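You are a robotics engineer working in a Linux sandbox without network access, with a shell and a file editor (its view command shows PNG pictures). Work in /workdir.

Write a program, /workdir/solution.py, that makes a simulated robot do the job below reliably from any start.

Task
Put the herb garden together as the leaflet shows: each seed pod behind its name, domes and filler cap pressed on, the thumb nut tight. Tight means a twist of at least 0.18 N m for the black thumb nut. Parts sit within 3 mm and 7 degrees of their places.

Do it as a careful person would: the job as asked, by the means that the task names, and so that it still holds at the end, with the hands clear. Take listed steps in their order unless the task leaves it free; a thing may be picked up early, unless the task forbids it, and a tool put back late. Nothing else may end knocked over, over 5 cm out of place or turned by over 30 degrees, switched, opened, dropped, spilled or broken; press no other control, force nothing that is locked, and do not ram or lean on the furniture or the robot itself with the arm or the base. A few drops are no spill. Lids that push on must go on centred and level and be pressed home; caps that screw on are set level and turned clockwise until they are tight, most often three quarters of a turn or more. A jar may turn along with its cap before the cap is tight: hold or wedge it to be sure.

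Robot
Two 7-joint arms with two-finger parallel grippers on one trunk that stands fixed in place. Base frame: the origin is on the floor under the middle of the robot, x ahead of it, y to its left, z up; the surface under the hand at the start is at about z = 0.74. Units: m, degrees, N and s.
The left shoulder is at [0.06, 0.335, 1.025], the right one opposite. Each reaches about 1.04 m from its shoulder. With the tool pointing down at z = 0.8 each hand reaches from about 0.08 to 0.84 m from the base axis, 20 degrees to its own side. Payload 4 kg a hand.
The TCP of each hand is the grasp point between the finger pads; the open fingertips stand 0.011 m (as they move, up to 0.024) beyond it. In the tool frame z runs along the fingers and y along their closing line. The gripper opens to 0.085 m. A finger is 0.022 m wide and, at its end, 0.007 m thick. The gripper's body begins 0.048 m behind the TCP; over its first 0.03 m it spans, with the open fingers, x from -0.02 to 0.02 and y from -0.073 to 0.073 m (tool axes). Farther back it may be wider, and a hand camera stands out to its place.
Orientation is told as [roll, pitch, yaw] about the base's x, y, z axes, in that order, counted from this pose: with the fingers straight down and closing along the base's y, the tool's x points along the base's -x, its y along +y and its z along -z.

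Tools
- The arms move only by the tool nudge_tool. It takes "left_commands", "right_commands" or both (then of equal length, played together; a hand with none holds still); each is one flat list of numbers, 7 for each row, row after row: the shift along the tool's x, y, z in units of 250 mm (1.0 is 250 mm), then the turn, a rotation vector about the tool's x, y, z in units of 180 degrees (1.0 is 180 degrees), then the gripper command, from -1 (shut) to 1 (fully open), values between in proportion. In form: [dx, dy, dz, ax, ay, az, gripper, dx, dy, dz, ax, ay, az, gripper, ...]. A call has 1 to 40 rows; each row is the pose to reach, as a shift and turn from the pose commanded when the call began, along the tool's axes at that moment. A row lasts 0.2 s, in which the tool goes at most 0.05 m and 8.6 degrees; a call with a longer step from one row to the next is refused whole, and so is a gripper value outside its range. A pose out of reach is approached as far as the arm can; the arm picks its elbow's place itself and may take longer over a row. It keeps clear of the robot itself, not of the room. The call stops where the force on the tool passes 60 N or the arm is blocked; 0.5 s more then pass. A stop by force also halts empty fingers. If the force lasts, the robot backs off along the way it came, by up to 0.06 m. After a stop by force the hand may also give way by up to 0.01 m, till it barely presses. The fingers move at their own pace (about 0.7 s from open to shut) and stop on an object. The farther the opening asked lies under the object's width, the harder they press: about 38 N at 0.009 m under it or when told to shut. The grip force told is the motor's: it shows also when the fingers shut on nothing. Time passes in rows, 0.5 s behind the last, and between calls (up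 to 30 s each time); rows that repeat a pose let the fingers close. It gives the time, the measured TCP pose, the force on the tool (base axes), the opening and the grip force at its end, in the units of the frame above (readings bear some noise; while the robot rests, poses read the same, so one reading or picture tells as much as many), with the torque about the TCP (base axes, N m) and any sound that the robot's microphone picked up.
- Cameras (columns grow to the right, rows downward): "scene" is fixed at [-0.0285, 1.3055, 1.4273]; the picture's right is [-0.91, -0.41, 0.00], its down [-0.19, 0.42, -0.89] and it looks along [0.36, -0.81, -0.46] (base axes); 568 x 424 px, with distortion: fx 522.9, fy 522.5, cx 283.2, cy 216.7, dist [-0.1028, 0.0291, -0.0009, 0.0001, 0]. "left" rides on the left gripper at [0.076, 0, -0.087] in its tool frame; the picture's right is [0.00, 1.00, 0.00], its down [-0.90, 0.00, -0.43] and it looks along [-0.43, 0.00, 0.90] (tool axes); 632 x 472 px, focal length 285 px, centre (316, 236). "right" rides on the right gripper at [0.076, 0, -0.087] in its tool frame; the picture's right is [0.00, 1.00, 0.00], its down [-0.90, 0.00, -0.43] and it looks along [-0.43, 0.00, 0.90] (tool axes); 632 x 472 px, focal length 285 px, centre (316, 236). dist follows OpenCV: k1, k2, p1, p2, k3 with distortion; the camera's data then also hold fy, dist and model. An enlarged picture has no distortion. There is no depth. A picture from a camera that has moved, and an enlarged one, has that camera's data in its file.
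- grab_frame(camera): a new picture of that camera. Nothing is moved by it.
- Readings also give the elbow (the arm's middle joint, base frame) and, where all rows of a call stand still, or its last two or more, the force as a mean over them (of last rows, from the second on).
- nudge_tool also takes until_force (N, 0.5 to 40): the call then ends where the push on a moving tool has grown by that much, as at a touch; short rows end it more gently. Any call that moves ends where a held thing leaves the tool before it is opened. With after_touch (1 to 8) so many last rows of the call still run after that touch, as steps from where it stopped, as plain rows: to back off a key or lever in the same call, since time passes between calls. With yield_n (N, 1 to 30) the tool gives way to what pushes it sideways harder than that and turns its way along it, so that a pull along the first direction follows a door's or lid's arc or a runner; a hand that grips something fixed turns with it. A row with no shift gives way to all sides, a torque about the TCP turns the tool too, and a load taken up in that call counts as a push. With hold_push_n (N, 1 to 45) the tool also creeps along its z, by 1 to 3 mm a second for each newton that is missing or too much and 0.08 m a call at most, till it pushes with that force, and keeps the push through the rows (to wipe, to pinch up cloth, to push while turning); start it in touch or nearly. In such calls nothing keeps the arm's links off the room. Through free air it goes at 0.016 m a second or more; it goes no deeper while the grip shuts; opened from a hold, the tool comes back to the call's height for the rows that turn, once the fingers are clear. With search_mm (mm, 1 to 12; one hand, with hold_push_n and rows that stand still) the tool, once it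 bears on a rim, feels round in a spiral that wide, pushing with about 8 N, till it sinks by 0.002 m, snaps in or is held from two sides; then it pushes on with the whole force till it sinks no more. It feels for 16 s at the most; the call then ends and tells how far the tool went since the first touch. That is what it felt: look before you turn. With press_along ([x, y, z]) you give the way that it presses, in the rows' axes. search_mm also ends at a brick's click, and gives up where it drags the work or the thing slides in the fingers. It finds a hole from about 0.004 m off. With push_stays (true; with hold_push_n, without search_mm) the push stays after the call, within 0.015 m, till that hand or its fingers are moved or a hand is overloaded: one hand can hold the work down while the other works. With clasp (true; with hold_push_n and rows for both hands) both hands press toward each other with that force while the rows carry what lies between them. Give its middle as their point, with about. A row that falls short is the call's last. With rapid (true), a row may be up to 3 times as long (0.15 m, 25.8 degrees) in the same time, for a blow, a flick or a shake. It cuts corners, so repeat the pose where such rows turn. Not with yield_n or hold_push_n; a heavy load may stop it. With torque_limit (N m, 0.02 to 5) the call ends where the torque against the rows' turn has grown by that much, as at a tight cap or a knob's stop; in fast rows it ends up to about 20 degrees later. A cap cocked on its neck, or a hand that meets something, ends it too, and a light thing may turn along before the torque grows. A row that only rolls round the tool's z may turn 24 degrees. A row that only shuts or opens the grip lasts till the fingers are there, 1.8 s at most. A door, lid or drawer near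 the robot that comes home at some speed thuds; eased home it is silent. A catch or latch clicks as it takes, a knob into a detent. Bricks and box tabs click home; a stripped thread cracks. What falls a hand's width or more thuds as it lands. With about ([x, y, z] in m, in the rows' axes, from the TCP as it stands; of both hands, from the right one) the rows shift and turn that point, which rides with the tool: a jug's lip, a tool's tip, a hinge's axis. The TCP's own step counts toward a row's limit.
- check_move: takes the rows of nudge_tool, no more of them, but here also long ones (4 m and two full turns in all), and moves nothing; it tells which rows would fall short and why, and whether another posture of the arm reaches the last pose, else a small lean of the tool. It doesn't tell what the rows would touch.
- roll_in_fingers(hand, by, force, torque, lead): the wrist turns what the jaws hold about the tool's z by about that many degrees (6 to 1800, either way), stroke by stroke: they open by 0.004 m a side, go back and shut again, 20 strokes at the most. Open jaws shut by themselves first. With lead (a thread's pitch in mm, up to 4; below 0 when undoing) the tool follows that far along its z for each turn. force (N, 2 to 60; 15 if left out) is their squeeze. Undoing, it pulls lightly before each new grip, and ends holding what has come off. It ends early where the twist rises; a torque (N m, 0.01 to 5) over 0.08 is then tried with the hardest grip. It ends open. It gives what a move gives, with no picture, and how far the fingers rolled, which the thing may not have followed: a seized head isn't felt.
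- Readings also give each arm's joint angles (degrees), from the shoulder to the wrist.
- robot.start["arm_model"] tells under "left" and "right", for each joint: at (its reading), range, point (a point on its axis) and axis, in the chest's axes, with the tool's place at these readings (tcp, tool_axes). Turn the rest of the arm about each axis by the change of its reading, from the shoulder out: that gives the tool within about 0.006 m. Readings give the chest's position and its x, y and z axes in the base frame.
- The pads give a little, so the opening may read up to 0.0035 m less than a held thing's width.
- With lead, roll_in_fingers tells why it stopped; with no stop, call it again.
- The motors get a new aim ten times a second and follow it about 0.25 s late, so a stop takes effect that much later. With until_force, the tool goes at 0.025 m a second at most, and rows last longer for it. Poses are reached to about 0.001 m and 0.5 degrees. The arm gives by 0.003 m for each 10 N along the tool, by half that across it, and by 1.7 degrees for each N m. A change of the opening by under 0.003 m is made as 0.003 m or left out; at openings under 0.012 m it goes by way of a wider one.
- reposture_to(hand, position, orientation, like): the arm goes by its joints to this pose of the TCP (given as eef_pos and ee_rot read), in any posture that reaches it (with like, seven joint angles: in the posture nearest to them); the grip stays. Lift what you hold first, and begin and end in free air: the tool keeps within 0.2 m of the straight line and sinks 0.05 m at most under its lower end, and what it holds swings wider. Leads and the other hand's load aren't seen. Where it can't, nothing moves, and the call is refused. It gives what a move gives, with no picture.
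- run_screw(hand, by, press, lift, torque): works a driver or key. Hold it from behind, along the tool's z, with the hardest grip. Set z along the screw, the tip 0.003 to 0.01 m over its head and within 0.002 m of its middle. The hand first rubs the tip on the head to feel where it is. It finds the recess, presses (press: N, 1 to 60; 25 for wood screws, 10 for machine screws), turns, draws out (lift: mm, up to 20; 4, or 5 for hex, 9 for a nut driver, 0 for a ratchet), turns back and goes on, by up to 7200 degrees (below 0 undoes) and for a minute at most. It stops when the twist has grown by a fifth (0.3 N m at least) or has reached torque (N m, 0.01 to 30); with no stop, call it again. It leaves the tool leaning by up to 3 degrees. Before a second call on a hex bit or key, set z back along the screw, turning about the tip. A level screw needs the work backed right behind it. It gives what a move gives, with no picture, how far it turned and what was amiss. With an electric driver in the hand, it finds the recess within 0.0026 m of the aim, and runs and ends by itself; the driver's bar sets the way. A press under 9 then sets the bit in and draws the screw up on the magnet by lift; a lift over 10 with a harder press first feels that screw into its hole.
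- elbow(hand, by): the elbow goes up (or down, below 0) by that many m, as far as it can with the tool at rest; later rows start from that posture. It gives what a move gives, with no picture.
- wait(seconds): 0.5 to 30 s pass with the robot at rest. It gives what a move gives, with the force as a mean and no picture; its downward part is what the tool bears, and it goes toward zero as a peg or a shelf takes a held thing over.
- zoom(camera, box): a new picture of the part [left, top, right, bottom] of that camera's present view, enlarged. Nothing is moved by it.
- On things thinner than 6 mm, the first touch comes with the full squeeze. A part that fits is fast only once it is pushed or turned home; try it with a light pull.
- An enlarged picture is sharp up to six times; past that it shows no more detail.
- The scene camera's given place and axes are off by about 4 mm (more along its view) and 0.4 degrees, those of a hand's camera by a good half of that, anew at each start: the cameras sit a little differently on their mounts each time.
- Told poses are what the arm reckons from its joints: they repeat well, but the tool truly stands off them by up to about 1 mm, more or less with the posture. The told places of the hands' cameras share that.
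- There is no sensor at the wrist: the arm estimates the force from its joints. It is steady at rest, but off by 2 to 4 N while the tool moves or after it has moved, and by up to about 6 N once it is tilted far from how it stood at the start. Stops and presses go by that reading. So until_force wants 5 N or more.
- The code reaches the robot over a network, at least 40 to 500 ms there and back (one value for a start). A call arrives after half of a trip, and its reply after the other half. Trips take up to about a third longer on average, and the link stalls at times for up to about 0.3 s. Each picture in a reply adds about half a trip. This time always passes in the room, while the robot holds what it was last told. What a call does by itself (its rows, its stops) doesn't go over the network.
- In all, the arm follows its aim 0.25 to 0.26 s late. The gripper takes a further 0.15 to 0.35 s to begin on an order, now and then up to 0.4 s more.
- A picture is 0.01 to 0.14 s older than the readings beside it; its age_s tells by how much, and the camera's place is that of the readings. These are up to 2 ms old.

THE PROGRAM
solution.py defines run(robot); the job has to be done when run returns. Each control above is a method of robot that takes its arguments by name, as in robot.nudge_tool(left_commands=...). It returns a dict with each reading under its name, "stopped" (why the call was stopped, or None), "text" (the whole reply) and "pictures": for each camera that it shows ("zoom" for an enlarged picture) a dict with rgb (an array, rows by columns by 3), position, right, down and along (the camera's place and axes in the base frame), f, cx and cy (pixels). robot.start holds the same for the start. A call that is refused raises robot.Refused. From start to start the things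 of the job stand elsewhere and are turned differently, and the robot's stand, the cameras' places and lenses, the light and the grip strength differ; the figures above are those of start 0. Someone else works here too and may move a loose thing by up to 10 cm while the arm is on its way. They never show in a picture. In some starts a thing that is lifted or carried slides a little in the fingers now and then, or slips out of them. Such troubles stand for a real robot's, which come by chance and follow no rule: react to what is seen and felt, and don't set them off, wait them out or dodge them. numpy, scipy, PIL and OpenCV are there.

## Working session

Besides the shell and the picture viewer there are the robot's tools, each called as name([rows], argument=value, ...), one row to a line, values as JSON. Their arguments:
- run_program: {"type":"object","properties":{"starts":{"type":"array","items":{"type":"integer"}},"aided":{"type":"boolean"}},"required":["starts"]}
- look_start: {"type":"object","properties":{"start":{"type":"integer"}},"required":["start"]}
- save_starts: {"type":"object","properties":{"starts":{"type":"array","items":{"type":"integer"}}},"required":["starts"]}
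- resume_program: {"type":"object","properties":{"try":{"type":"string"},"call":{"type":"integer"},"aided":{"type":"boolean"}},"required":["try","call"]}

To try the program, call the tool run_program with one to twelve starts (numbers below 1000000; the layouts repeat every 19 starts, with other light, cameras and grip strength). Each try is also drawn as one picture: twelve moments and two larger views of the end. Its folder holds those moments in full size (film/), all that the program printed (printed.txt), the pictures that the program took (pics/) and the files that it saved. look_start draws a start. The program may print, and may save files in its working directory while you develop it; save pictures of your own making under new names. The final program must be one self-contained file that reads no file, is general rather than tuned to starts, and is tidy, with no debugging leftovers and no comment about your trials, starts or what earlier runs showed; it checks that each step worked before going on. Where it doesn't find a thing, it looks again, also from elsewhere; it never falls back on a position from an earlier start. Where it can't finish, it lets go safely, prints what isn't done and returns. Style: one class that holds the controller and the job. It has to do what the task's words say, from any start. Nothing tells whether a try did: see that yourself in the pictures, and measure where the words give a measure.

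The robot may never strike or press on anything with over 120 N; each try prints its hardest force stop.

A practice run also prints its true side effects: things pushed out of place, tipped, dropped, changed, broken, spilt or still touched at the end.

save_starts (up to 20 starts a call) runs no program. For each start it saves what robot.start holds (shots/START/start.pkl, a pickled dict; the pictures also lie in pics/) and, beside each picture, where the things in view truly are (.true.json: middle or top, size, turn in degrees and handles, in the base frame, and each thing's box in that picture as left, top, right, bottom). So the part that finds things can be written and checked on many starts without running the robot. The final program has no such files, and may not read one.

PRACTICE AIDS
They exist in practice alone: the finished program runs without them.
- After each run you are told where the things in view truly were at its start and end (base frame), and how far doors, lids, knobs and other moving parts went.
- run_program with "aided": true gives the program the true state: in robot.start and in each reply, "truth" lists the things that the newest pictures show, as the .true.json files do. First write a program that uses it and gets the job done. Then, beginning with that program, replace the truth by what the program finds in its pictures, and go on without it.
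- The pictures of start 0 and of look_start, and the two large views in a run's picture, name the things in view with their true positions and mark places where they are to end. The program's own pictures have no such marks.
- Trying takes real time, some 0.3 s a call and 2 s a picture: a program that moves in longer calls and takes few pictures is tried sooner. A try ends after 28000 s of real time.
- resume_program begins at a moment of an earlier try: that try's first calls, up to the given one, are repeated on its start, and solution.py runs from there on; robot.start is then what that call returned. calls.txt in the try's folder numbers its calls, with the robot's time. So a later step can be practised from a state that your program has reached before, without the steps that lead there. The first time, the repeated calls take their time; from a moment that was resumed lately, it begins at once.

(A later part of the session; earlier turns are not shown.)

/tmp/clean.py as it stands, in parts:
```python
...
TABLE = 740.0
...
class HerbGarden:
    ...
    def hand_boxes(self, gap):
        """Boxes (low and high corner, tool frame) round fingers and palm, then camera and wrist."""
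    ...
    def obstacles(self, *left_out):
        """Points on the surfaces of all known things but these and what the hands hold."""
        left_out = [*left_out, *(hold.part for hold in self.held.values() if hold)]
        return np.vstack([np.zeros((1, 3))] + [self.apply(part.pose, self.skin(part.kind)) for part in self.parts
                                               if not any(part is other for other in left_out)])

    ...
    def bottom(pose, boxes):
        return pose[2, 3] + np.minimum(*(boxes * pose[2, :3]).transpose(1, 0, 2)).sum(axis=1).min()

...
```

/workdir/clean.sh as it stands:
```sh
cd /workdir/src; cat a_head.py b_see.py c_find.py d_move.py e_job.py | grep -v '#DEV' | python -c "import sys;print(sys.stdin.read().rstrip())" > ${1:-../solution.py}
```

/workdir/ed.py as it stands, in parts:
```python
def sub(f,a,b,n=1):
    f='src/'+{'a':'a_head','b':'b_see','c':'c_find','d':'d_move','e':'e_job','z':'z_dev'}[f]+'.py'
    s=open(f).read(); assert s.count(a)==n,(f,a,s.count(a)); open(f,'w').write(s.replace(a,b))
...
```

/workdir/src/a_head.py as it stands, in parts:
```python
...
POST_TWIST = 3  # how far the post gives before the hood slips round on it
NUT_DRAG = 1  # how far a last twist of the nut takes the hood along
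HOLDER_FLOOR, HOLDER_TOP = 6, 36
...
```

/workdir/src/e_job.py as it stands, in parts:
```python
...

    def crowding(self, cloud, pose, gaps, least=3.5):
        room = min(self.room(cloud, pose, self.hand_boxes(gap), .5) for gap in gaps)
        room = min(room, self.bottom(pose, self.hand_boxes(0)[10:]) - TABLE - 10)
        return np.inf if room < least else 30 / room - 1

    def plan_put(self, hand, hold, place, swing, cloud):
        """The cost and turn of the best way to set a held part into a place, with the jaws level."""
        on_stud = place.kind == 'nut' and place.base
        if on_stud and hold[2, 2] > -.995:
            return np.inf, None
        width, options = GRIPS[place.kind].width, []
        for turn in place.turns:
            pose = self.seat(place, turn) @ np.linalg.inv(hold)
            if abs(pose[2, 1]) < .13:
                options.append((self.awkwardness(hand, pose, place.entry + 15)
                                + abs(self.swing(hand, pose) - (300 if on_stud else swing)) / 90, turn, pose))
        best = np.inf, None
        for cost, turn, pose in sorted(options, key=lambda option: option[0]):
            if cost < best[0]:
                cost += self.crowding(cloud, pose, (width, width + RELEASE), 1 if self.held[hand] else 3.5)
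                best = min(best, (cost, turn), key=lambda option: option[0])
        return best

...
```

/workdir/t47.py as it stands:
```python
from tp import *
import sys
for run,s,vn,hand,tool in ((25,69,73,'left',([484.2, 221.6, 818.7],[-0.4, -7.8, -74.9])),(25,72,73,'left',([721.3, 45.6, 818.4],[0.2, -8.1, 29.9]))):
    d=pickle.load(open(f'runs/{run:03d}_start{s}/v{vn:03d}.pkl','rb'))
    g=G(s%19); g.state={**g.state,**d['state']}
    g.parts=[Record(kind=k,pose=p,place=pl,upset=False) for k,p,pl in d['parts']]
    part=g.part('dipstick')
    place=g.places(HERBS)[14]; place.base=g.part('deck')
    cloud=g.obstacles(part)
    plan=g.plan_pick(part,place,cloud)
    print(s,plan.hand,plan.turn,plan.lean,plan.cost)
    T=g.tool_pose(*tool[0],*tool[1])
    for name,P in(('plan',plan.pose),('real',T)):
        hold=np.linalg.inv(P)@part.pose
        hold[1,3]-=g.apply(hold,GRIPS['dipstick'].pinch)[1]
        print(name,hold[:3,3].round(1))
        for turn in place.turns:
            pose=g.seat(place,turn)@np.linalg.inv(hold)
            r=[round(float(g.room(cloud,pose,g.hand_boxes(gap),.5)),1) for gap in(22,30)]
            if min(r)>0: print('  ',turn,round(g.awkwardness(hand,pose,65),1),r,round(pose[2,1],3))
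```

```bash
cd /workdir; cp -r src src_025; python - <<'EOF'
from ed import *
sub('e','''    def crowding(self, cloud, pose, gaps, least=3.5):
        room = min(self.room(cloud, pose, self.hand_boxes(gap), .5) for gap in gaps)
        room = min(room, self.bottom(pose, self.hand_boxes(0)[10:]) - TABLE - 10)
        return np.inf if room < least else 30 / room - 1
''','''    def crowding(self, cloud, pose, gaps, margin=2.5):
        """How tight a pose is for the hand. The margin allows for a grip that turns out otherwise than planned."""
        room = min(self.room(cloud, pose, self.hand_boxes(gap), margin - 2) for gap in gaps)
        room = min(room, self.bottom(pose, self.hand_boxes(0)[10:]) - TABLE - 10)
        return np.inf if room < 1 + margin else 30 / room - 1
''')
sub('e',"1 if self.held[hand] else 3.5)","0 if self.held[hand] else 2.5)")
sub('a',"NUT_DRAG = 1 ","NUT_DRAG = .5 ")
EOF
cat src/b_see.py
```

```text
    # ---------------------------------------------------------------- seeing

    @staticmethod
    def project(view, points):
        local = (points - view.pose[:3, 3]) @ view.pose[:3, :3]
        return view.centre + view.focal * local[..., :2] / np.maximum(local[..., 2:], 5)

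    @staticmethod
    def classes_at(view, pixels):
        rows, columns = view.classes.shape
        u = np.clip(np.rint(pixels[..., 0]), 0, columns - 1).astype(int)
        v = np.clip(np.rint(pixels[..., 1]), 0, rows - 1).astype(int)
        return view.classes[v, u]

    def make_view(self, hand, picture):
        """Sorts a picture's pixels by colour, with the green mat as the reference."""
        rgb = cv2.GaussianBlur(picture['rgb'].astype(np.float32), (0, 0), .7) + 4
        sample = np.log(rgb[::4, ::4].reshape(-1, 3))
        red, blue = (sample[:, 1:2] - sample[:, ::2]).T
        mat = sample[(blue > .17) & (red > 0) & (red + blue > .3) & (sample[:, 1] > 3.9)]
        if len(mat) > 3000 or hand not in self.mat_colour:
            self.mat_colour[hand] = np.median(mat, axis=0)
        ratio = np.log(rgb) - self.mat_colour[hand]
        light = ratio.mean(axis=2)
        a, b = ratio[..., 0] - ratio[..., 1] - .16, ratio[..., 2] - ratio[..., 1] - .17
        chroma, hue = np.hypot(a, b), np.degrees(np.arctan2(b, a))

        def tinted(middle, spread, least, most=9.):
            return (abs((hue - middle + 180) % 360 - 180) < spread) & (chroma > least) & (chroma < most)

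        lit = light > -1
        rules = {
            MAT: tinted(-133, 28, .13, .42) & (light > -1.3),
            PALE: (chroma < .13) & (light > -.3) | (chroma < .18) & (light > 0) & (a > -.04),
            BLACK: (light < -1.3) | (light < -.03) & (chroma < .14) | (light < -.8) & (a > -.08),
            BROWN: tinted(-35, 40, .13) & (light < -.1),
            WOOD: tinted(-55, 18, .25, .68) & lit,
            CLEAR: (b - a > .08) & (chroma < .4) & (light > .1),
            BLUE: tinted(133, 25, .3), PURPLE: tinted(56, 22, .25) & lit,
            RED: tinted(-5, 20, .4) & lit, ORANGE: tinted(-54, 16, .62) & lit,
            YELLOW: tinted(-83, 12, .45) & lit, GREEN: tinted(-128, 20, .42) & lit}
        classes = np.full(light.shape, SEEN, np.uint16)
        for colour, mask in rules.items():
            classes[mask] |= colour
        classes[[0, 1, -2, -1]] = classes[:, [0, 1, -2, -1]] = 0
        grey = rgb.mean(axis=2)
        told = np.eye(4)
        told[:3] = np.column_stack([picture['right'], picture['down'], picture['along'],
                                    1000 * np.asarray(picture['position'])])
        view = Record(hand=hand, told=told, pose=told @ self.mount[hand], tool=self.tool(hand),
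                      focal=picture['f'], centre=np.array([picture['cx'], picture['cy']]) - .5,
                      classes=classes,
                      shades=np.dstack([grey, 1.5 * (rgb[..., 0] - rgb[..., 1]),
                                        1.5 * (rgb[..., 2] - rgb[..., 1])]))
        for box in self.hand_boxes(self.gap(hand))[:11]:
            corners = np.array(list(product(*box.T)))
            self.blank(view, self.apply(view.tool, corners), SEEN, 0)
        return view

    def blank(self, view, corners, colours, new_class):
        """Gives the pixels of these colours inside a body's outline another class."""
        distance = (corners - view.pose[:3, 3]) @ view.pose[:3, 2]
        if distance.max() > 5:
            mask = np.zeros(view.classes.shape, np.uint8)
            hull = cv2.convexHull(np.rint(self.project(view, corners)).astype(np.int32))
            cv2.fillConvexPoly(mask, hull, 1)
            cv2.polylines(mask, [hull], True, 1, int(3 * view.focal / max(distance.mean(), 60)) + 2)
            view.classes[(mask > 0) & (view.classes & colours > 0)] = new_class

    def without(self, view, parts, by_colour=False):
        """A copy of a view in which these parts count neither for nor against anything."""
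        view = Record(**{**vars(view), 'classes': view.classes.copy()})
        for part in parts:
            for body in self.shapes[part.kind]:
                colours = body.colours if by_colour and body.colours else SEEN
                self.blank(view, self.apply(part.pose, body.corners), colours, COVERED)
        return view

    def outline(self, shape, pose, view, spacing=2.5):
        """Points on a shape's outline in a view, their outward normals and the colours inside."""
        eye = view.pose[:3, 3]
        loops = []
        for body in shape:
            corners = self.apply(pose, body.corners)
            order = cv2.convexHull(self.project(view, corners).astype(np.float32), returnPoints=False)
            loop = corners[order[:, 0]]
            normals = np.cross(np.roll(loop, -1, axis=0) - loop, loop - eye)
            normals /= np.linalg.norm(normals, axis=1, keepdims=True) + 1e-9
            loops.append((loop, normals))
        rows = []
        for index, (body, (loop, normals)) in enumerate(zip(shape, loops)):
            length = np.linalg.norm(np.roll(loop, -1, axis=0) - loop, axis=1).sum()
            points, edge = self.resample(loop, np.clip(spacing, length / 160, length / 32))
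            underneath = body.on is not None and not body.corners[0, 2]
            keep = np.full(len(points), not underneath or (points[0] - eye) @ pose[:3, 2] > 0)
            for other, (_, walls) in enumerate(loops):
                in_front = other > body.on if body.on is not None else other != index
                if in_front and shape[other].on is None:
                    keep &= ((points - eye) @ walls.T).max(axis=1) > (.4 if other < index else -.2)
            rows.append((points[keep], normals[edge][keep], np.full(keep.sum(), body.colours),
                         np.full(keep.sum(), index)))
        return [np.concatenate(column) for column in zip(*rows)]

    def edges(self, shape, pose, view, reach):
        """Looks across a shape's outline for edges: how far off they are and how strong."""
        points, normals, colours, _ = self.outline(shape, pose, view)
        total = len(points)
        seen = self.classes_at(view, self.project(view, points)) & SEEN > 0
        points, normals, colours = points[seen], normals[seen], colours[seen, None]
        if len(points) < 8:
            return None
        pixel = np.median((points - view.pose[:3, 3]) @ view.pose[:3, 2]) / view.focal
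        step = max(.5 * pixel, reach / 40)
        side = max(2, round(max(1.5 * pixel, 1.) / step))
        count = int(reach / step) + 2 * side + 1
        offsets = step * np.arange(-count, count + 1)
        pixels = self.project(view, points[:, None] + offsets[:, None] * normals[:, None])
        shades = cv2.remap(view.shades, pixels.astype(np.float32), None, cv2.INTER_LINEAR,
                           borderMode=cv2.BORDER_REPLICATE)
        slope = np.linalg.norm(np.roll(shades, -1, axis=1) - np.roll(shades, 1, axis=1), axis=2)
        before, after = np.roll(slope, 1, axis=1), np.roll(slope, -1, axis=1)
        peak = (slope > before) & (slope >= after)
        peak[:, :side + 1] = peak[:, -side - 1:] = False
        offsets = offsets + step * (after - before) / np.maximum(4 * slope - 2 * before - 2 * after, 1e-6) * peak
        classes = self.classes_at(view, pixels)
        inside, outside = np.roll(classes, side, axis=1), np.roll(classes, -side, axis=1)
        fitting = (colours == 0) | (inside & colours > 0) & (outside & colours == 0)
        contrast = slope * max(1., pixel / step) / 2
        strength = peak * (classes & SEEN > 0) * (.25 + .75 * fitting) * contrast ** 2 / (contrast ** 2 + 40)
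        return Record(points=points, normals=normals, offsets=offsets, strength=strength,
                      pixel=pixel, total=total)

    def fit(self, shape, pose, views, slack, reach=6., about=None):
        """Moves a shape until its outline lies on the edges in the views.

        `slack` tells how far it may shift along and turn round the axes of the frame `about`.
        The result's `match` is the share of the visible outline that has found an edge,
        and `sharp` the mean strength of these edges.
        """
        about = self.frame(*pose[:3, 3]) if about is None else about
        slack = np.maximum(slack, 1e-4) * np.r_[1, 1, 1, np.radians([1, 1, 1])]
        axes, change = about[:3, :3], np.zeros(6)
        result = Record(pose=pose)
        for widths in ((reach / 2, reach / 2, reach / 3), (reach / 4, reach / 6, 0), (0, 0, 0)):
            found = [self.edges(shape, result.pose, view, max(3 * widths[0], 3)) for view in views]
            if not any(found):
                return Record(pose=pose, match=0., shown=0., count=0, sharp=0.)
            pivot, step = about[:3, 3] + axes @ change[:3], np.zeros(6)
            for width in np.repeat(widths, 2):
                stiffness, pull = np.diag(slack ** -2), -change / slack ** 2
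                for seen in filter(None, found):
                    sigma = max(width, .45, .7 * seen.pixel)
                    rates = np.hstack([seen.normals @ axes, np.cross(seen.points - pivot, seen.normals) @ axes])
                    near = seen.strength * np.exp(-.5 * ((seen.offsets - (rates @ step)[:, None]) / sigma) ** 2)
                    support = near.sum(axis=1)
                    seen.weight, seen.best = support / (support + .12), near.max(axis=1)
                    seen.target = (near * seen.offsets).sum(axis=1) / (support + 1e-9)
                    trust = seen.weight / max(seen.pixel, .6) ** 2
                    stiffness += rates.T @ (trust[:, None] * rates)
                    pull += rates.T @ (trust * seen.target)
                step = np.linalg.solve(stiffness, pull)
            change += step
            move = self.frame(*change[:3], *np.degrees(change[3:]))
            weights = np.concatenate([seen.weight for seen in found if seen])
            result = Record(pose=about @ move @ np.linalg.inv(about) @ pose,
                            match=np.mean(weights > .5), count=np.sum(weights > .5),
                            sharp=np.concatenate([seen.best for seen in found if seen]).mean(),
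                            shown=max(len(seen.points) / seen.total for seen in found if seen))
        return result

    def fit_around(self, shape, pose, view, slack, spread, step=2, pivot=(0, 0, 0)):
        """The best of the fits begun on a grid round a pose, for shapes with many close edges."""
        starts = [self.shifted(pose, x, y) for x, y in product(np.arange(-spread, spread + 1, step), repeat=2)]
        results = [self.fit(shape, start, [view], slack, 1.25 * step, start @ self.frame(*pivot)) for start in starts]
        return max(results, key=lambda result: result.sharp - np.linalg.norm(result.pose - pose) / (25 * spread + 1))

    def likeness(self, shape, pose, view):
        """How well the colours inside and outside a shape's outline agree with it (1 at best)."""
        points, normals, colours, owner = self.outline(shape, pose, view)
        pixel = np.linalg.norm(points - view.pose[:3, 3], axis=1, keepdims=True) / view.focal
        inside = self.classes_at(view, self.project(view, points - np.clip(2.5 * pixel, 2.5, 5) * normals))
        outside = self.classes_at(view, self.project(view, points + np.clip(2 * pixel, 3.5, 5) * normals))
        agree = np.where(inside & colours, 1., np.where(inside & MAT, -1., -.3)) - (outside & colours > 0)
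        counts = (inside & SEEN > 0) & (colours > 0)
        sums, totals = (np.bincount(owner, values * counts, len(shape)) for values in (agree, 1))
        weights = np.sqrt(totals) * [1 if body.on is None else .5 for body in shape]
        return (weights * sums / (totals + 1)).sum() / (weights.sum() + .5)

    def find_mat(self, views):
        """The outline of the mat that covers the table."""
        cell = 10
        xs, ys = (np.arange(low, high, cell) for low, high in WORKSPACE)
        grid = np.stack([*np.meshgrid(xs, ys), np.full((len(ys), len(xs)), TABLE)], axis=-1)
        seen = np.array([self.classes_at(view, self.project(view, grid)) for view in views])
        green = np.uint8(np.count_nonzero(seen & MAT, axis=0) > np.count_nonzero(seen, axis=0) / 2)
        count, labels = cv2.connectedComponents(cv2.morphologyEx(green, cv2.MORPH_OPEN, np.ones((3, 3))))
        if count < 2:
            raise self.Setback('the mat was not found')
        largest = labels == 1 + np.bincount(labels.ravel())[1:].argmax()
        return cv2.convexHull(np.float32(grid[largest][:, :2]))[:, 0]

    def proposals(self, shape, stances, views, area, cell):
        """Likely poses of a shape within a polygon: its top view is slid over the views' evidence."""
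        border = max(abs(body.corners[:, :2]).max() for body in shape) + 20
        corner = area.min(axis=0) - border
        xs, ys = (np.arange(low, high, cell) for low, high in zip(corner, area.max(axis=0) + border))
        grid = np.stack([*np.meshgrid(xs, ys, indexing='ij'), np.zeros((len(xs), len(ys)))], axis=-1)
        allowed = np.zeros(grid.shape[:2], np.uint8)
        cv2.fillConvexPoly(allowed, np.int32((area - corner)[:, ::-1] / cell), 1)
        above = Record(pose=self.frame(0, 0, 5000, 180), focal=5000., centre=np.zeros(2))
        classes, evidence = {}, {}

        def plan(level, colours):
            if level not in classes:
                classes[level] = np.array([self.classes_at(view, self.project(view, grid + (0, 0, level)))
                                           for view in views])
            if (level, colours) not in evidence:
                seen = classes[level]
                votes = np.where(seen & colours, 1., np.where(seen & MAT, -1., -.4 * (seen & SEEN > 0)))
                evidence[level, colours] = np.float32(votes.sum(axis=0) / ((seen > 0).sum(axis=0) + .3))
            return evidence[level, colours]

        scores = []
        for stance in stances:
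            points, normals, colours, _ = self.outline(shape, stance, above, cell)
            levels = TABLE + np.rint((points[:, 2] - TABLE) / (2 * cell)) * 2 * cell
            half = int(abs(points[:, :2]).max() / cell) + 3
            score = np.zeros(grid.shape[:2], np.float32)
            for level, colour in set(zip(levels[colours > 0], colours[colours > 0])):
                chosen = (levels == level) & (colours == colour)
                kernel = np.zeros((2 * half + 1,) * 2, np.float32)
                for offset, vote in ((-.75 * cell, .6), (1.5 * cell, -.4)):
                    cells = np.rint((points + offset * normals)[chosen, :2] / cell).astype(int) + half
                    np.add.at(kernel, tuple(cells.T), vote / (colours > 0).sum())
                score += cv2.filter2D(plan(level, colour), -1, kernel, borderType=cv2.BORDER_CONSTANT)
            scores.append(score * allowed)
        scores, poses = np.array(scores), []
        while len(poses) < 5 and scores.max() > .15:
            best, i, j = np.unravel_index(scores.argmax(), scores.shape)
            poses.append(self.shifted(stances[best], xs[i], ys[j]))
            alike = [np.trace(stance[:3, :3].T @ stances[best][:3, :3]) > 2.5 for stance in stances]
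            scores[alike, max(i - 5, 0):i + 6, max(j - 5, 0):j + 6] = 0
        return poses
```

```bash
cd /workdir; cat src/c_find.py
```

```text
    # ---------------------------------------------------------------- finding things

    def look(self, hand, at=None, field=None):
        """A new view from a hand's camera, enlarged round a point if a field width is given."""
        if field is None:
            return self.make_view(hand, self.call('grab_frame', camera=hand)['pictures'][hand])
        wide = self.robot.start['pictures'][hand]
        size = np.array(wide['rgb'].shape[1::-1])
        camera = Record(pose=self.tool(hand) @ CAMERA, focal=wide['f'], centre=size / 2)
        distance = np.linalg.norm(at - camera.pose[:3, 3])
        half = size / 2 * np.clip(field * camera.focal / distance / size[1], 1 / 5, 1)
        middle = np.clip(self.project(camera, np.asarray(at)), half, size - half)
        box = [int(round(edge)) for edge in (*(middle - half), *(middle + half))]
        return self.make_view(hand, self.call('zoom', camera=hand, box=box)['pictures']['zoom'])

    def stances(self, kind, area, upset):
        """Groups of poses in which a thing may rest, each with its area. After an upset it may have fallen."""
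        turns = range(0, 360, 5) if kind in LARGE else (0,)
        groups = [] if kind == 'post' else [[self.frame(yaw=turn) for turn in turns]]
        floors = [(TABLE, area)]
        if upset and kind not in LARGE:
            lying = self.lying(kind)
            groups.append([self.frame(yaw=turn) @ lying for turn in range(0, 360, 10 if kind in ROUND else 4)])
            groups += [[self.inverted(kind)]] * (kind in ROUND)
            if self.steps[0].part:
                top = self.apply(self.steps[0].part.pose, self.shapes['deck'][0].corners)
                floors.append((top[:, 2].max(), cv2.convexHull(np.float32(top[:, :2]))[:, 0]))
        return [([self.shifted(pose, z=level) for pose in group], area) for group in groups for level, area in floors]

    def looks(self, kind):
        return self.shapes['fallen post' if kind == 'post' else kind]

    def weigh(self, kind, pose, views):
        """The fit of a loose thing to the views, with the `likeness` of its colours; None if it isn't there."""
        shape, lying = self.looks(kind), self.tipped(pose) == 1
        slack, reach = (((10, 10, 3, 0, 0, 5), 14) if kind in LARGE else
                        ((8, 8, 0, 0, 0, 8), 8) if lying else ((4, 4, 0, 0, 0, 0), 6))
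        fits = [(self.fit(shape, pose, [view], slack, reach), view) for view in views]
        weights = np.array([result.shown ** 2 for result, _ in fits])
        scores = [result.shown and self.likeness(shape, result.pose, view) for result, view in fits]
        likeness = max(weights * scores) if kind == 'post' else weights @ scores / (weights.sum() + .05)
        if likeness <= .3:
            return None
        result = self.fit(shape, pose, views, np.multiply(slack, (1, 1, 0, 1, 1, 1)), reach)
        result.likeness = likeness
        return result

    def find(self, kind, views, area, upset=False):
        """The pose of the most likely thing of a kind within a polygon, or None.

        A fallen part has much the same colours in any stance, so its edges decide between them.
        """
        found = [self.weigh(kind, pose, views) for stances, area in self.stances(kind, area, upset)
                 for pose in self.proposals(self.looks(kind), stances, views, area, 7 if kind in LARGE else 4)]
        if upset and kind not in LARGE:
            ranks = [(fit.likeness * fit.sharp * fit.count ** .2, fit.pose) for fit in found
                     if fit and fit.likeness * fit.match > .3]
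        else:
            ranks = [(fit.likeness, fit.pose) for fit in found if fit]
        return max(ranks, key=lambda rank: rank[0], default=(0, None))[1]

    @staticmethod
    def around(part):
        """The area within which someone may have moved a part."""
        return part.pose[:2, 3] + 130 * np.array([(-1, -1), (1, -1), (1, 1), (-1, 1)])

    def missing(self):
        known = [part.kind for part in self.parts]
        return [kind for kind, count in KIT.items() for _ in range(count - known.count(kind))]

    def take_stock(self, views, kinds, upset):
        """Adds the things of these kinds that the views show to the known parts."""
        views = [self.without(view, self.parts, by_colour=True) for view in views]
        for kind in kinds:
            pose = self.find(kind, views, self.mat, upset)
            if pose is None and kind == 'post' and 'holder' not in self.missing():
                pose = self.shifted(self.part('holder').pose, z=HOLDER_FLOOR)
            if pose is not None:
                self.parts.append(Record(kind=kind, pose=pose, place=None, upset=upset and kind in ROUND))
                views = [self.without(view, self.parts[-1:], by_colour=True) for view in views]

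    def overview(self, hand, spots):
        """Views from high over these (x, y to the hand's own side, lean), for either hand."""
        views = []
        for x, y, lean in spots:
            spot = np.array([x, y * np.sign(SHOULDERS[hand][1]), TABLE + 360])
            yaw = self.heading(spot - SHOULDERS[hand]) + 180
            self.travel(hand, self.within_reach(hand, self.tool_pose(*spot, 0, lean, yaw)), WIDEST)
            views.append(self.look(hand))
        return views

    def views_of(self, hand, part):
        """Views of a part from above and close by, each from another side."""
        for swing, height in ((180, 70), (90, 110), (270, 110)):
            spot = np.r_[part.pose[:2, 3], self.top(part) + height]
            pose = self.tool_pose(*spot, yaw=self.heading(spot - SHOULDERS[hand]) + swing) @ self.frame(-30)
            self.travel(hand, self.above(hand, pose, WIDEST), WIDEST)
            yield self.look(hand)

    def survey(self):
        """Finds everything on the table and calibrates both cameras on the way."""
        self.parts, self.mount = [], {hand: np.eye(4) for hand in HANDS}
        views = [self.look(hand) for hand in HANDS]
        views += self.overview('right', SURVEY_SPOTS) + self.overview('left', SURVEY_SPOTS)
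        self.mat = self.find_mat(views)
        self.complete(views, (*LARGE, 'post'))
        for hand in HANDS:
            views += self.calibrate(hand)
        for view in views:
            view.pose = view.told @ self.mount[view.hand]
        for part in self.parts:
            if part.kind != 'post':
                part.pose = self.fit(self.shapes[part.kind], part.pose, views, (5, 5, 0, 0, 0, 3)).pose
        self.part('post').pose = self.shifted(self.part('holder').pose, z=HOLDER_FLOOR)
        self.complete(views, KIT)
        return views

    def complete(self, views, kinds, upset=False):
        """Looks for what is missing of these kinds, from other places too if need be."""
        for hand, spots in ((None, ()), *product(HANDS, (OTHER_SPOTS,))):
            wanted = [kind for kind in self.missing() if kind in kinds]
            if wanted:
                views += self.overview(hand, spots)
                self.take_stock(views, wanted, upset)

    def calibrate(self, hand):
        """Finds how the camera sits on the hand from views of the deck at two turns and heights."""
        deck = self.part('deck')
        probes = np.array(list(product((-100, 100), (-50, 50), (DECK_TOP,))), float)
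        views, sights = [], []
        for yaw, height in ((180, 380), (180, 190), (0, 190)):
            pose = self.tool_pose(*deck.pose[:2, 3], TABLE + height, yaw=yaw)
            self.travel(hand, self.within_reach(hand, pose @ self.frame(-76 + height / 8, 0, 87)), WIDEST)
            views.append(self.look(hand))
            result = self.fit(self.shapes['deck'], deck.pose, views[-1:], (9, 9, 4, .5, .5, 3), 10)
            if result.match < .7:
                raise self.Setback('the deck was not seen well enough to calibrate on')
            sights.append(self.apply(np.linalg.inv(views[-1].pose) @ result.pose, probes))

        def misfit(x):
            truth = self.apply(deck.pose @ self.frame(x[6], x[7], yaw=x[8]), probes)
            errors = [self.apply(view.told @ self.frame(*x[:6]), sight) - truth
                      for view, sight in zip(views, sights)]
            return np.r_[np.ravel(np.array(errors) * (1, 1, .5)) / .6, x[:3] / 2.5, x[3:6] / .25]

        solution = least_squares(misfit, np.zeros(9))
        self.log('calib', np.abs(solution.fun).max().round(1)) #DEV
        if abs(solution.fun).max() > 4.5:
            raise self.Setback('the views of the deck do not agree')
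        self.mount[hand] = self.frame(*solution.x[:6])
        return views

    def part(self, kind):
        for part in self.parts:
            if part.kind == kind:
                return part
        raise self.Setback(f'no {kind} was found')

    def forget(self, part):
        self.parts = [other for other in self.parts if other is not part]
        if part.place:
            part.place.part = None

    def load(self, hand):
        """What a hand holds, where it is now: a list of one part or none."""
        hold = self.held[hand]
        return [Record(kind=hold.part.kind, pose=self.tool(hand) @ hold.pose)] if hold else []

    def settle(self):
        """Lets the seated parts follow what they sit on."""
        for place in self.steps:
            if place.part:
                place.part.pose = place.base.pose @ place.pose

    def locate(self, part, view):
        """Measures a loose part in a close view; False if it is not where it was thought to be."""
        shape = self.looks(part.kind)
        view = self.without(view, [other for other in self.parts if other is not part and other.kind != 'post'], True)
        turn = 4 if part.kind in LARGE else 8 * (self.tipped(part.pose) == 1)
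        result = self.fit(shape, part.pose, [view], (8, 8, 0, 0, 0, turn), 7)
        found = result.shown > .2 and result.match > max(.5, 1.05 - self.likeness(shape, result.pose, view))
        self.scores = np.round([result.match, result.shown, self.likeness(shape, result.pose, view)], 2).tolist() #DEV
        if found:
            part.pose = result.pose
        return found

    def locate_top(self, hand, part):
        """Measures the head of the post or the hub of the hood in an enlarged view; False if it isn't there."""
        shape, slack, step, pivot = {
            'post': ('post head', (2, 2, 0, 0, 0, 1.5), 2, (0, 0, SHOULDER + HUB_TOP / 2)),
            'hood': ('hub', (3, 3, 1, 2, 2, 2), 4, (0, HUB_Y, HUB_TOP))}[part.kind]
        view = self.without(self.look(hand, self.apply(part.pose, pivot), 70), self.load(hand))
        result = self.fit_around(self.shapes[shape], part.pose, view, slack, 8, step, pivot)
        self.scores = round(float(result.sharp), 2), int(result.count) #DEV
        if result.sharp < .45 or result.count < 30:
            return False
        part.pose = result.pose
        if part.place:
            part.place.pose = np.linalg.inv(part.place.base.pose) @ part.pose
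            self.settle()
        return True

    def relocate(self, part, views):
        """Looks near by for a loose part that has gone from its place, or whose stance is in doubt."""
        self.forget(part)
        views = [self.without(view, self.parts, by_colour=True) for view in views]
        pose = self.find(part.kind, views, self.around(part), part.upset)
        if pose is None:
            raise self.Setback(f'the {part.kind} is no longer where it was')
        part.pose, part.upset = pose, False
        self.parts.append(part)

    def locate_trough(self, view, by_deck):
        """Measures the trough, by its own outline or that of the deck in it; False if it has been moved away."""
        trough = self.part('trough')
        seated = [part for part in self.parts if part.place and part.kind != 'deck']
        view = self.without(view, seated + self.load(view.hand))
        shape, offset = self.shapes['seated deck' if by_deck else 'trough'], self.frame(z=DECK_FOOT * by_deck)
        for spread, step in ((0, 6), (21, 7)):
            result = self.fit_around(shape, trough.pose @ offset, view, (6, 6, 0, 0, 0, 2), spread, step)
            if result.match > .8:
                break
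        self.scores = round(float(result.match), 2), int(result.count), spread #DEV
        moved = np.linalg.norm((result.pose - trough.pose @ offset)[:3, 3]) > 4
        if result.match < (.7 if moved else .55) or result.count < 20:
            return False
        trough.pose = result.pose @ np.linalg.inv(offset)
        self.settle()
        return True

    def relocate_trough(self, views):
        """Finds the trough in views from above, wherever it stands now."""
        trough, shape = self.part('trough'), self.shapes['trough']
        result = self.fit(shape, trough.pose, views, (6, 6, 0, 0, 0, 2))
        self.scores = round(float(result.match), 2) #DEV
        if result.match < .7:
            loose = [part for part in self.parts if part is not trough and not part.place and part.kind != 'deck']
            pose = self.find('trough', [self.without(view, loose, True) for view in views], self.around(trough))
            if pose is not None:
                result = max(result, self.fit(shape, pose, views, (6, 6, 0, 0, 0, 2)), key=lambda result: result.match)
        trough.pose = result.pose
        self.settle()

    def review(self, views):
        """Measures the known things anew in views from above, and forgets those that are gone."""
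        self.relocate_trough(views)
        for part in [part for part in self.parts if not part.place and part.kind not in ('trough', 'post')]:
            others = [other for other in self.parts if other is not part and other.kind != 'post']
            result = self.weigh(part.kind, part.pose, [self.without(view, others, True) for view in views])
            if result and result.match > .5:
                part.pose = result.pose
            else:
                self.forget(part)

    def locate_held(self, hand, view):
        """Measures how the part sits in the fingers now: it may have slid down, and a long one may have swung."""
        hold = self.held[hand]
        kind, pose = hold.part.kind, view.tool @ hold.pose
        about = self.shifted(view.tool, *self.apply(pose, GRIPS[kind].pinch) - view.tool[:3, 3])
        best, best_score = pose, .35
        for swing, slide in product((0,) if kind in ROUND else sorted(range(-24, 25, 3), key=abs), (0, 4, 8, 12)):
            guess = self.shifted(about @ self.frame(pitch=swing) @ np.linalg.inv(about) @ pose, z=-slide)
            slack = .7, .5, 1.5 if slide else .3, .2, 1.2 if swing else .3, .3
            handicap = .1 * (slide > 0) + .25 * (swing != 0) + (slide + abs(swing)) / 400
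            if best_score < 1 - handicap:
                result = self.fit(self.shapes[kind], guess, [view], slack, 3, about)
                score = result.match - handicap - np.linalg.norm(result.pose[:2, 3] - guess[:2, 3]) ** 2 / 60
                if score > best_score:
                    best, best_score = result.pose, score
        self.scores = best_score #DEV
        hold.pose, hold.part.pose = np.linalg.inv(view.tool) @ best, best

    def is_seated(self, part, view):
        """Whether a view shows a part in its place. Putting it in may have shifted the trough."""
        if part.kind == 'deck':
            result = self.fit_around(self.shapes['seated deck'], part.pose, view, (6, 6, 0, 0, 0, 3), 21, 7)
            pose = result.pose @ np.linalg.inv(part.place.pose)
            trough = self.fit(self.shapes['trough'], pose, [view], (4, 4, 0, 0, 0, 1))
            self.scores = np.round([result.match, trough.match, np.linalg.norm((trough.pose - pose)[:3, 3])], 2) #DEV
            if min(result.match - .7, trough.match - .5) < 0 or np.linalg.norm((trough.pose - pose)[:3, 3]) > 4:
                return False
            self.part('trough').pose = pose
            self.settle()
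            return True
        self.locate_trough(view, by_deck=part.place.on == 'deck')
        shape = self.shapes['seated ' + part.kind]
        slack, reach, pivot = (((2, 2, 1.5, 3, 1, 3), 7, (0, HUB_Y, HUB_TOP)) if part.kind == 'hood' else
                               ((1, 1, 3, 0, 0, 3 * (part.kind == 'post')), 5, (0, 0, 0)))
        result = self.fit(shape, part.pose, [view], slack, reach, part.pose @ self.frame(*pivot))
        off = np.linalg.norm(self.apply(result.pose, pivot) - self.apply(part.pose, pivot))
        self.scores = np.round([result.match, off, self.likeness(shape, result.pose, view)], 2) #DEV
        return (result.match > .65 and off < max(5.5, part.place.entry / 4)
                and self.likeness(shape, result.pose, view) >= 0)

    def locate_hood(self, hood, view):
        """The pose of the hood on its post, and how far it is turned against the trough."""
        view = self.without(view, [self.part('nut')])
        hub = hood.pose @ self.frame(0, HUB_Y, HUB_TOP)
        guesses = [hub @ self.frame(yaw=yaw) @ np.linalg.inv(hub) @ hood.pose for yaw in (0, -2, -4, 2)]
        seen = max((self.fit(self.shapes['hood'], guess, [view], (3, 3, 1, 1, 1, 3), 6, hub) for guess in guesses),
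                   key=lambda result: result.match)
        view = self.without(view, [Record(kind='hood', pose=seen.pose)])
        under = self.fit(self.shapes['trough'], self.part('trough').pose, [view], (6, 6, 0, 0, 0, 2))
        self.scores = np.round([seen.match, under.match], 2) #DEV
        if min(seen.match, under.match) < .45:
            raise self.Setback('the hood was not seen well')
        return seen.pose, self.heading((np.linalg.inv(under.pose) @ seen.pose)[:3, 0])
```

```bash
cd /workdir; python t47.py | head -20; timeout 500 python dry.py 0 13 | cut -c1-400; sh clean.sh; grep -c "" solution.py; grep -n "DEV\|scores\b.*=.*#\|self.log\|spy\|open(" solution.py; python -c "import ast;ast.parse(open('solution.py').read())"; awk 'length>120' solution.py | wc -l
```

```text
69 left 285 -8 5.204848406142858
plan [ 9.2  0.  78.8]
   0 0.0 [2.6, 1.6] -0.0
   330 0.0 [2.1, 1.1] -0.0
   345 0.0 [7.3, 6.5] -0.0
real [ 8.9  0.5 78.2]
   0 0.0 [0.8, 1.7] -0.007
   330 0.0 [0.9, 1.0] -0.007
   345 0.0 [0.7, 6.6] -0.007
72 left 30 -8 8.795387349748255
plan [ 9.2  0.  78.8]
   225 0.0 [2.1, 1.1] 0.0
   240 0.0 [7.3, 6.5] 0.0
   255 0.0 [2.6, 1.6] 0.0
real [ 9.2 -0.2 77.9]
   225 0.0 [1.0, 1.1] 0.003
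   240 0.0 [0.4, 6.6] 0.003
   255 0.0 [0.7, 1.5] 0.003
The herb garden is put together.
0 27s sim459 calls252 drag[-20. -20.] deck:r(2) bask:l(1) bask:r(1) bask:r(0) bask:r(0) basi:r(1) chiv:r-8(2) dill:r(0) thym:r(1) dome:r(9) dome:r(7) dome:r(6) dome:r(6) cap:l-8(11) dips:l-8(5) post:l(0) hood:l(0) nut:r(8) 0
The herb garden is put together.
13 24s sim467 calls251 drag[-80.  30.] deck:l(3) bask:r(1) bask:r(1) bask:r8(2) bask:r25(6) basi:r(1) chiv:r(1) dill:r(0) thym:r(0) dome:r(7) dome:r(6) dome:r(6) dome:r(6) cap:l-8(11) dips:l25(16) post:l(1) hood:l(2) nut:l(2) 0
1543
0
```

```bash
cd /workdir; cat >> t47.py <<'EOF'
    g.held[hand]=Record(part=part); print('PUT',g.plan_put(hand,hold,place,180,g.obstacles()))
EOF
python t47.py | grep PUT
```

```text
PUT (np.float64(4.807817356702806), 345)
PUT (np.float64(3.842476782487749), 240)
```

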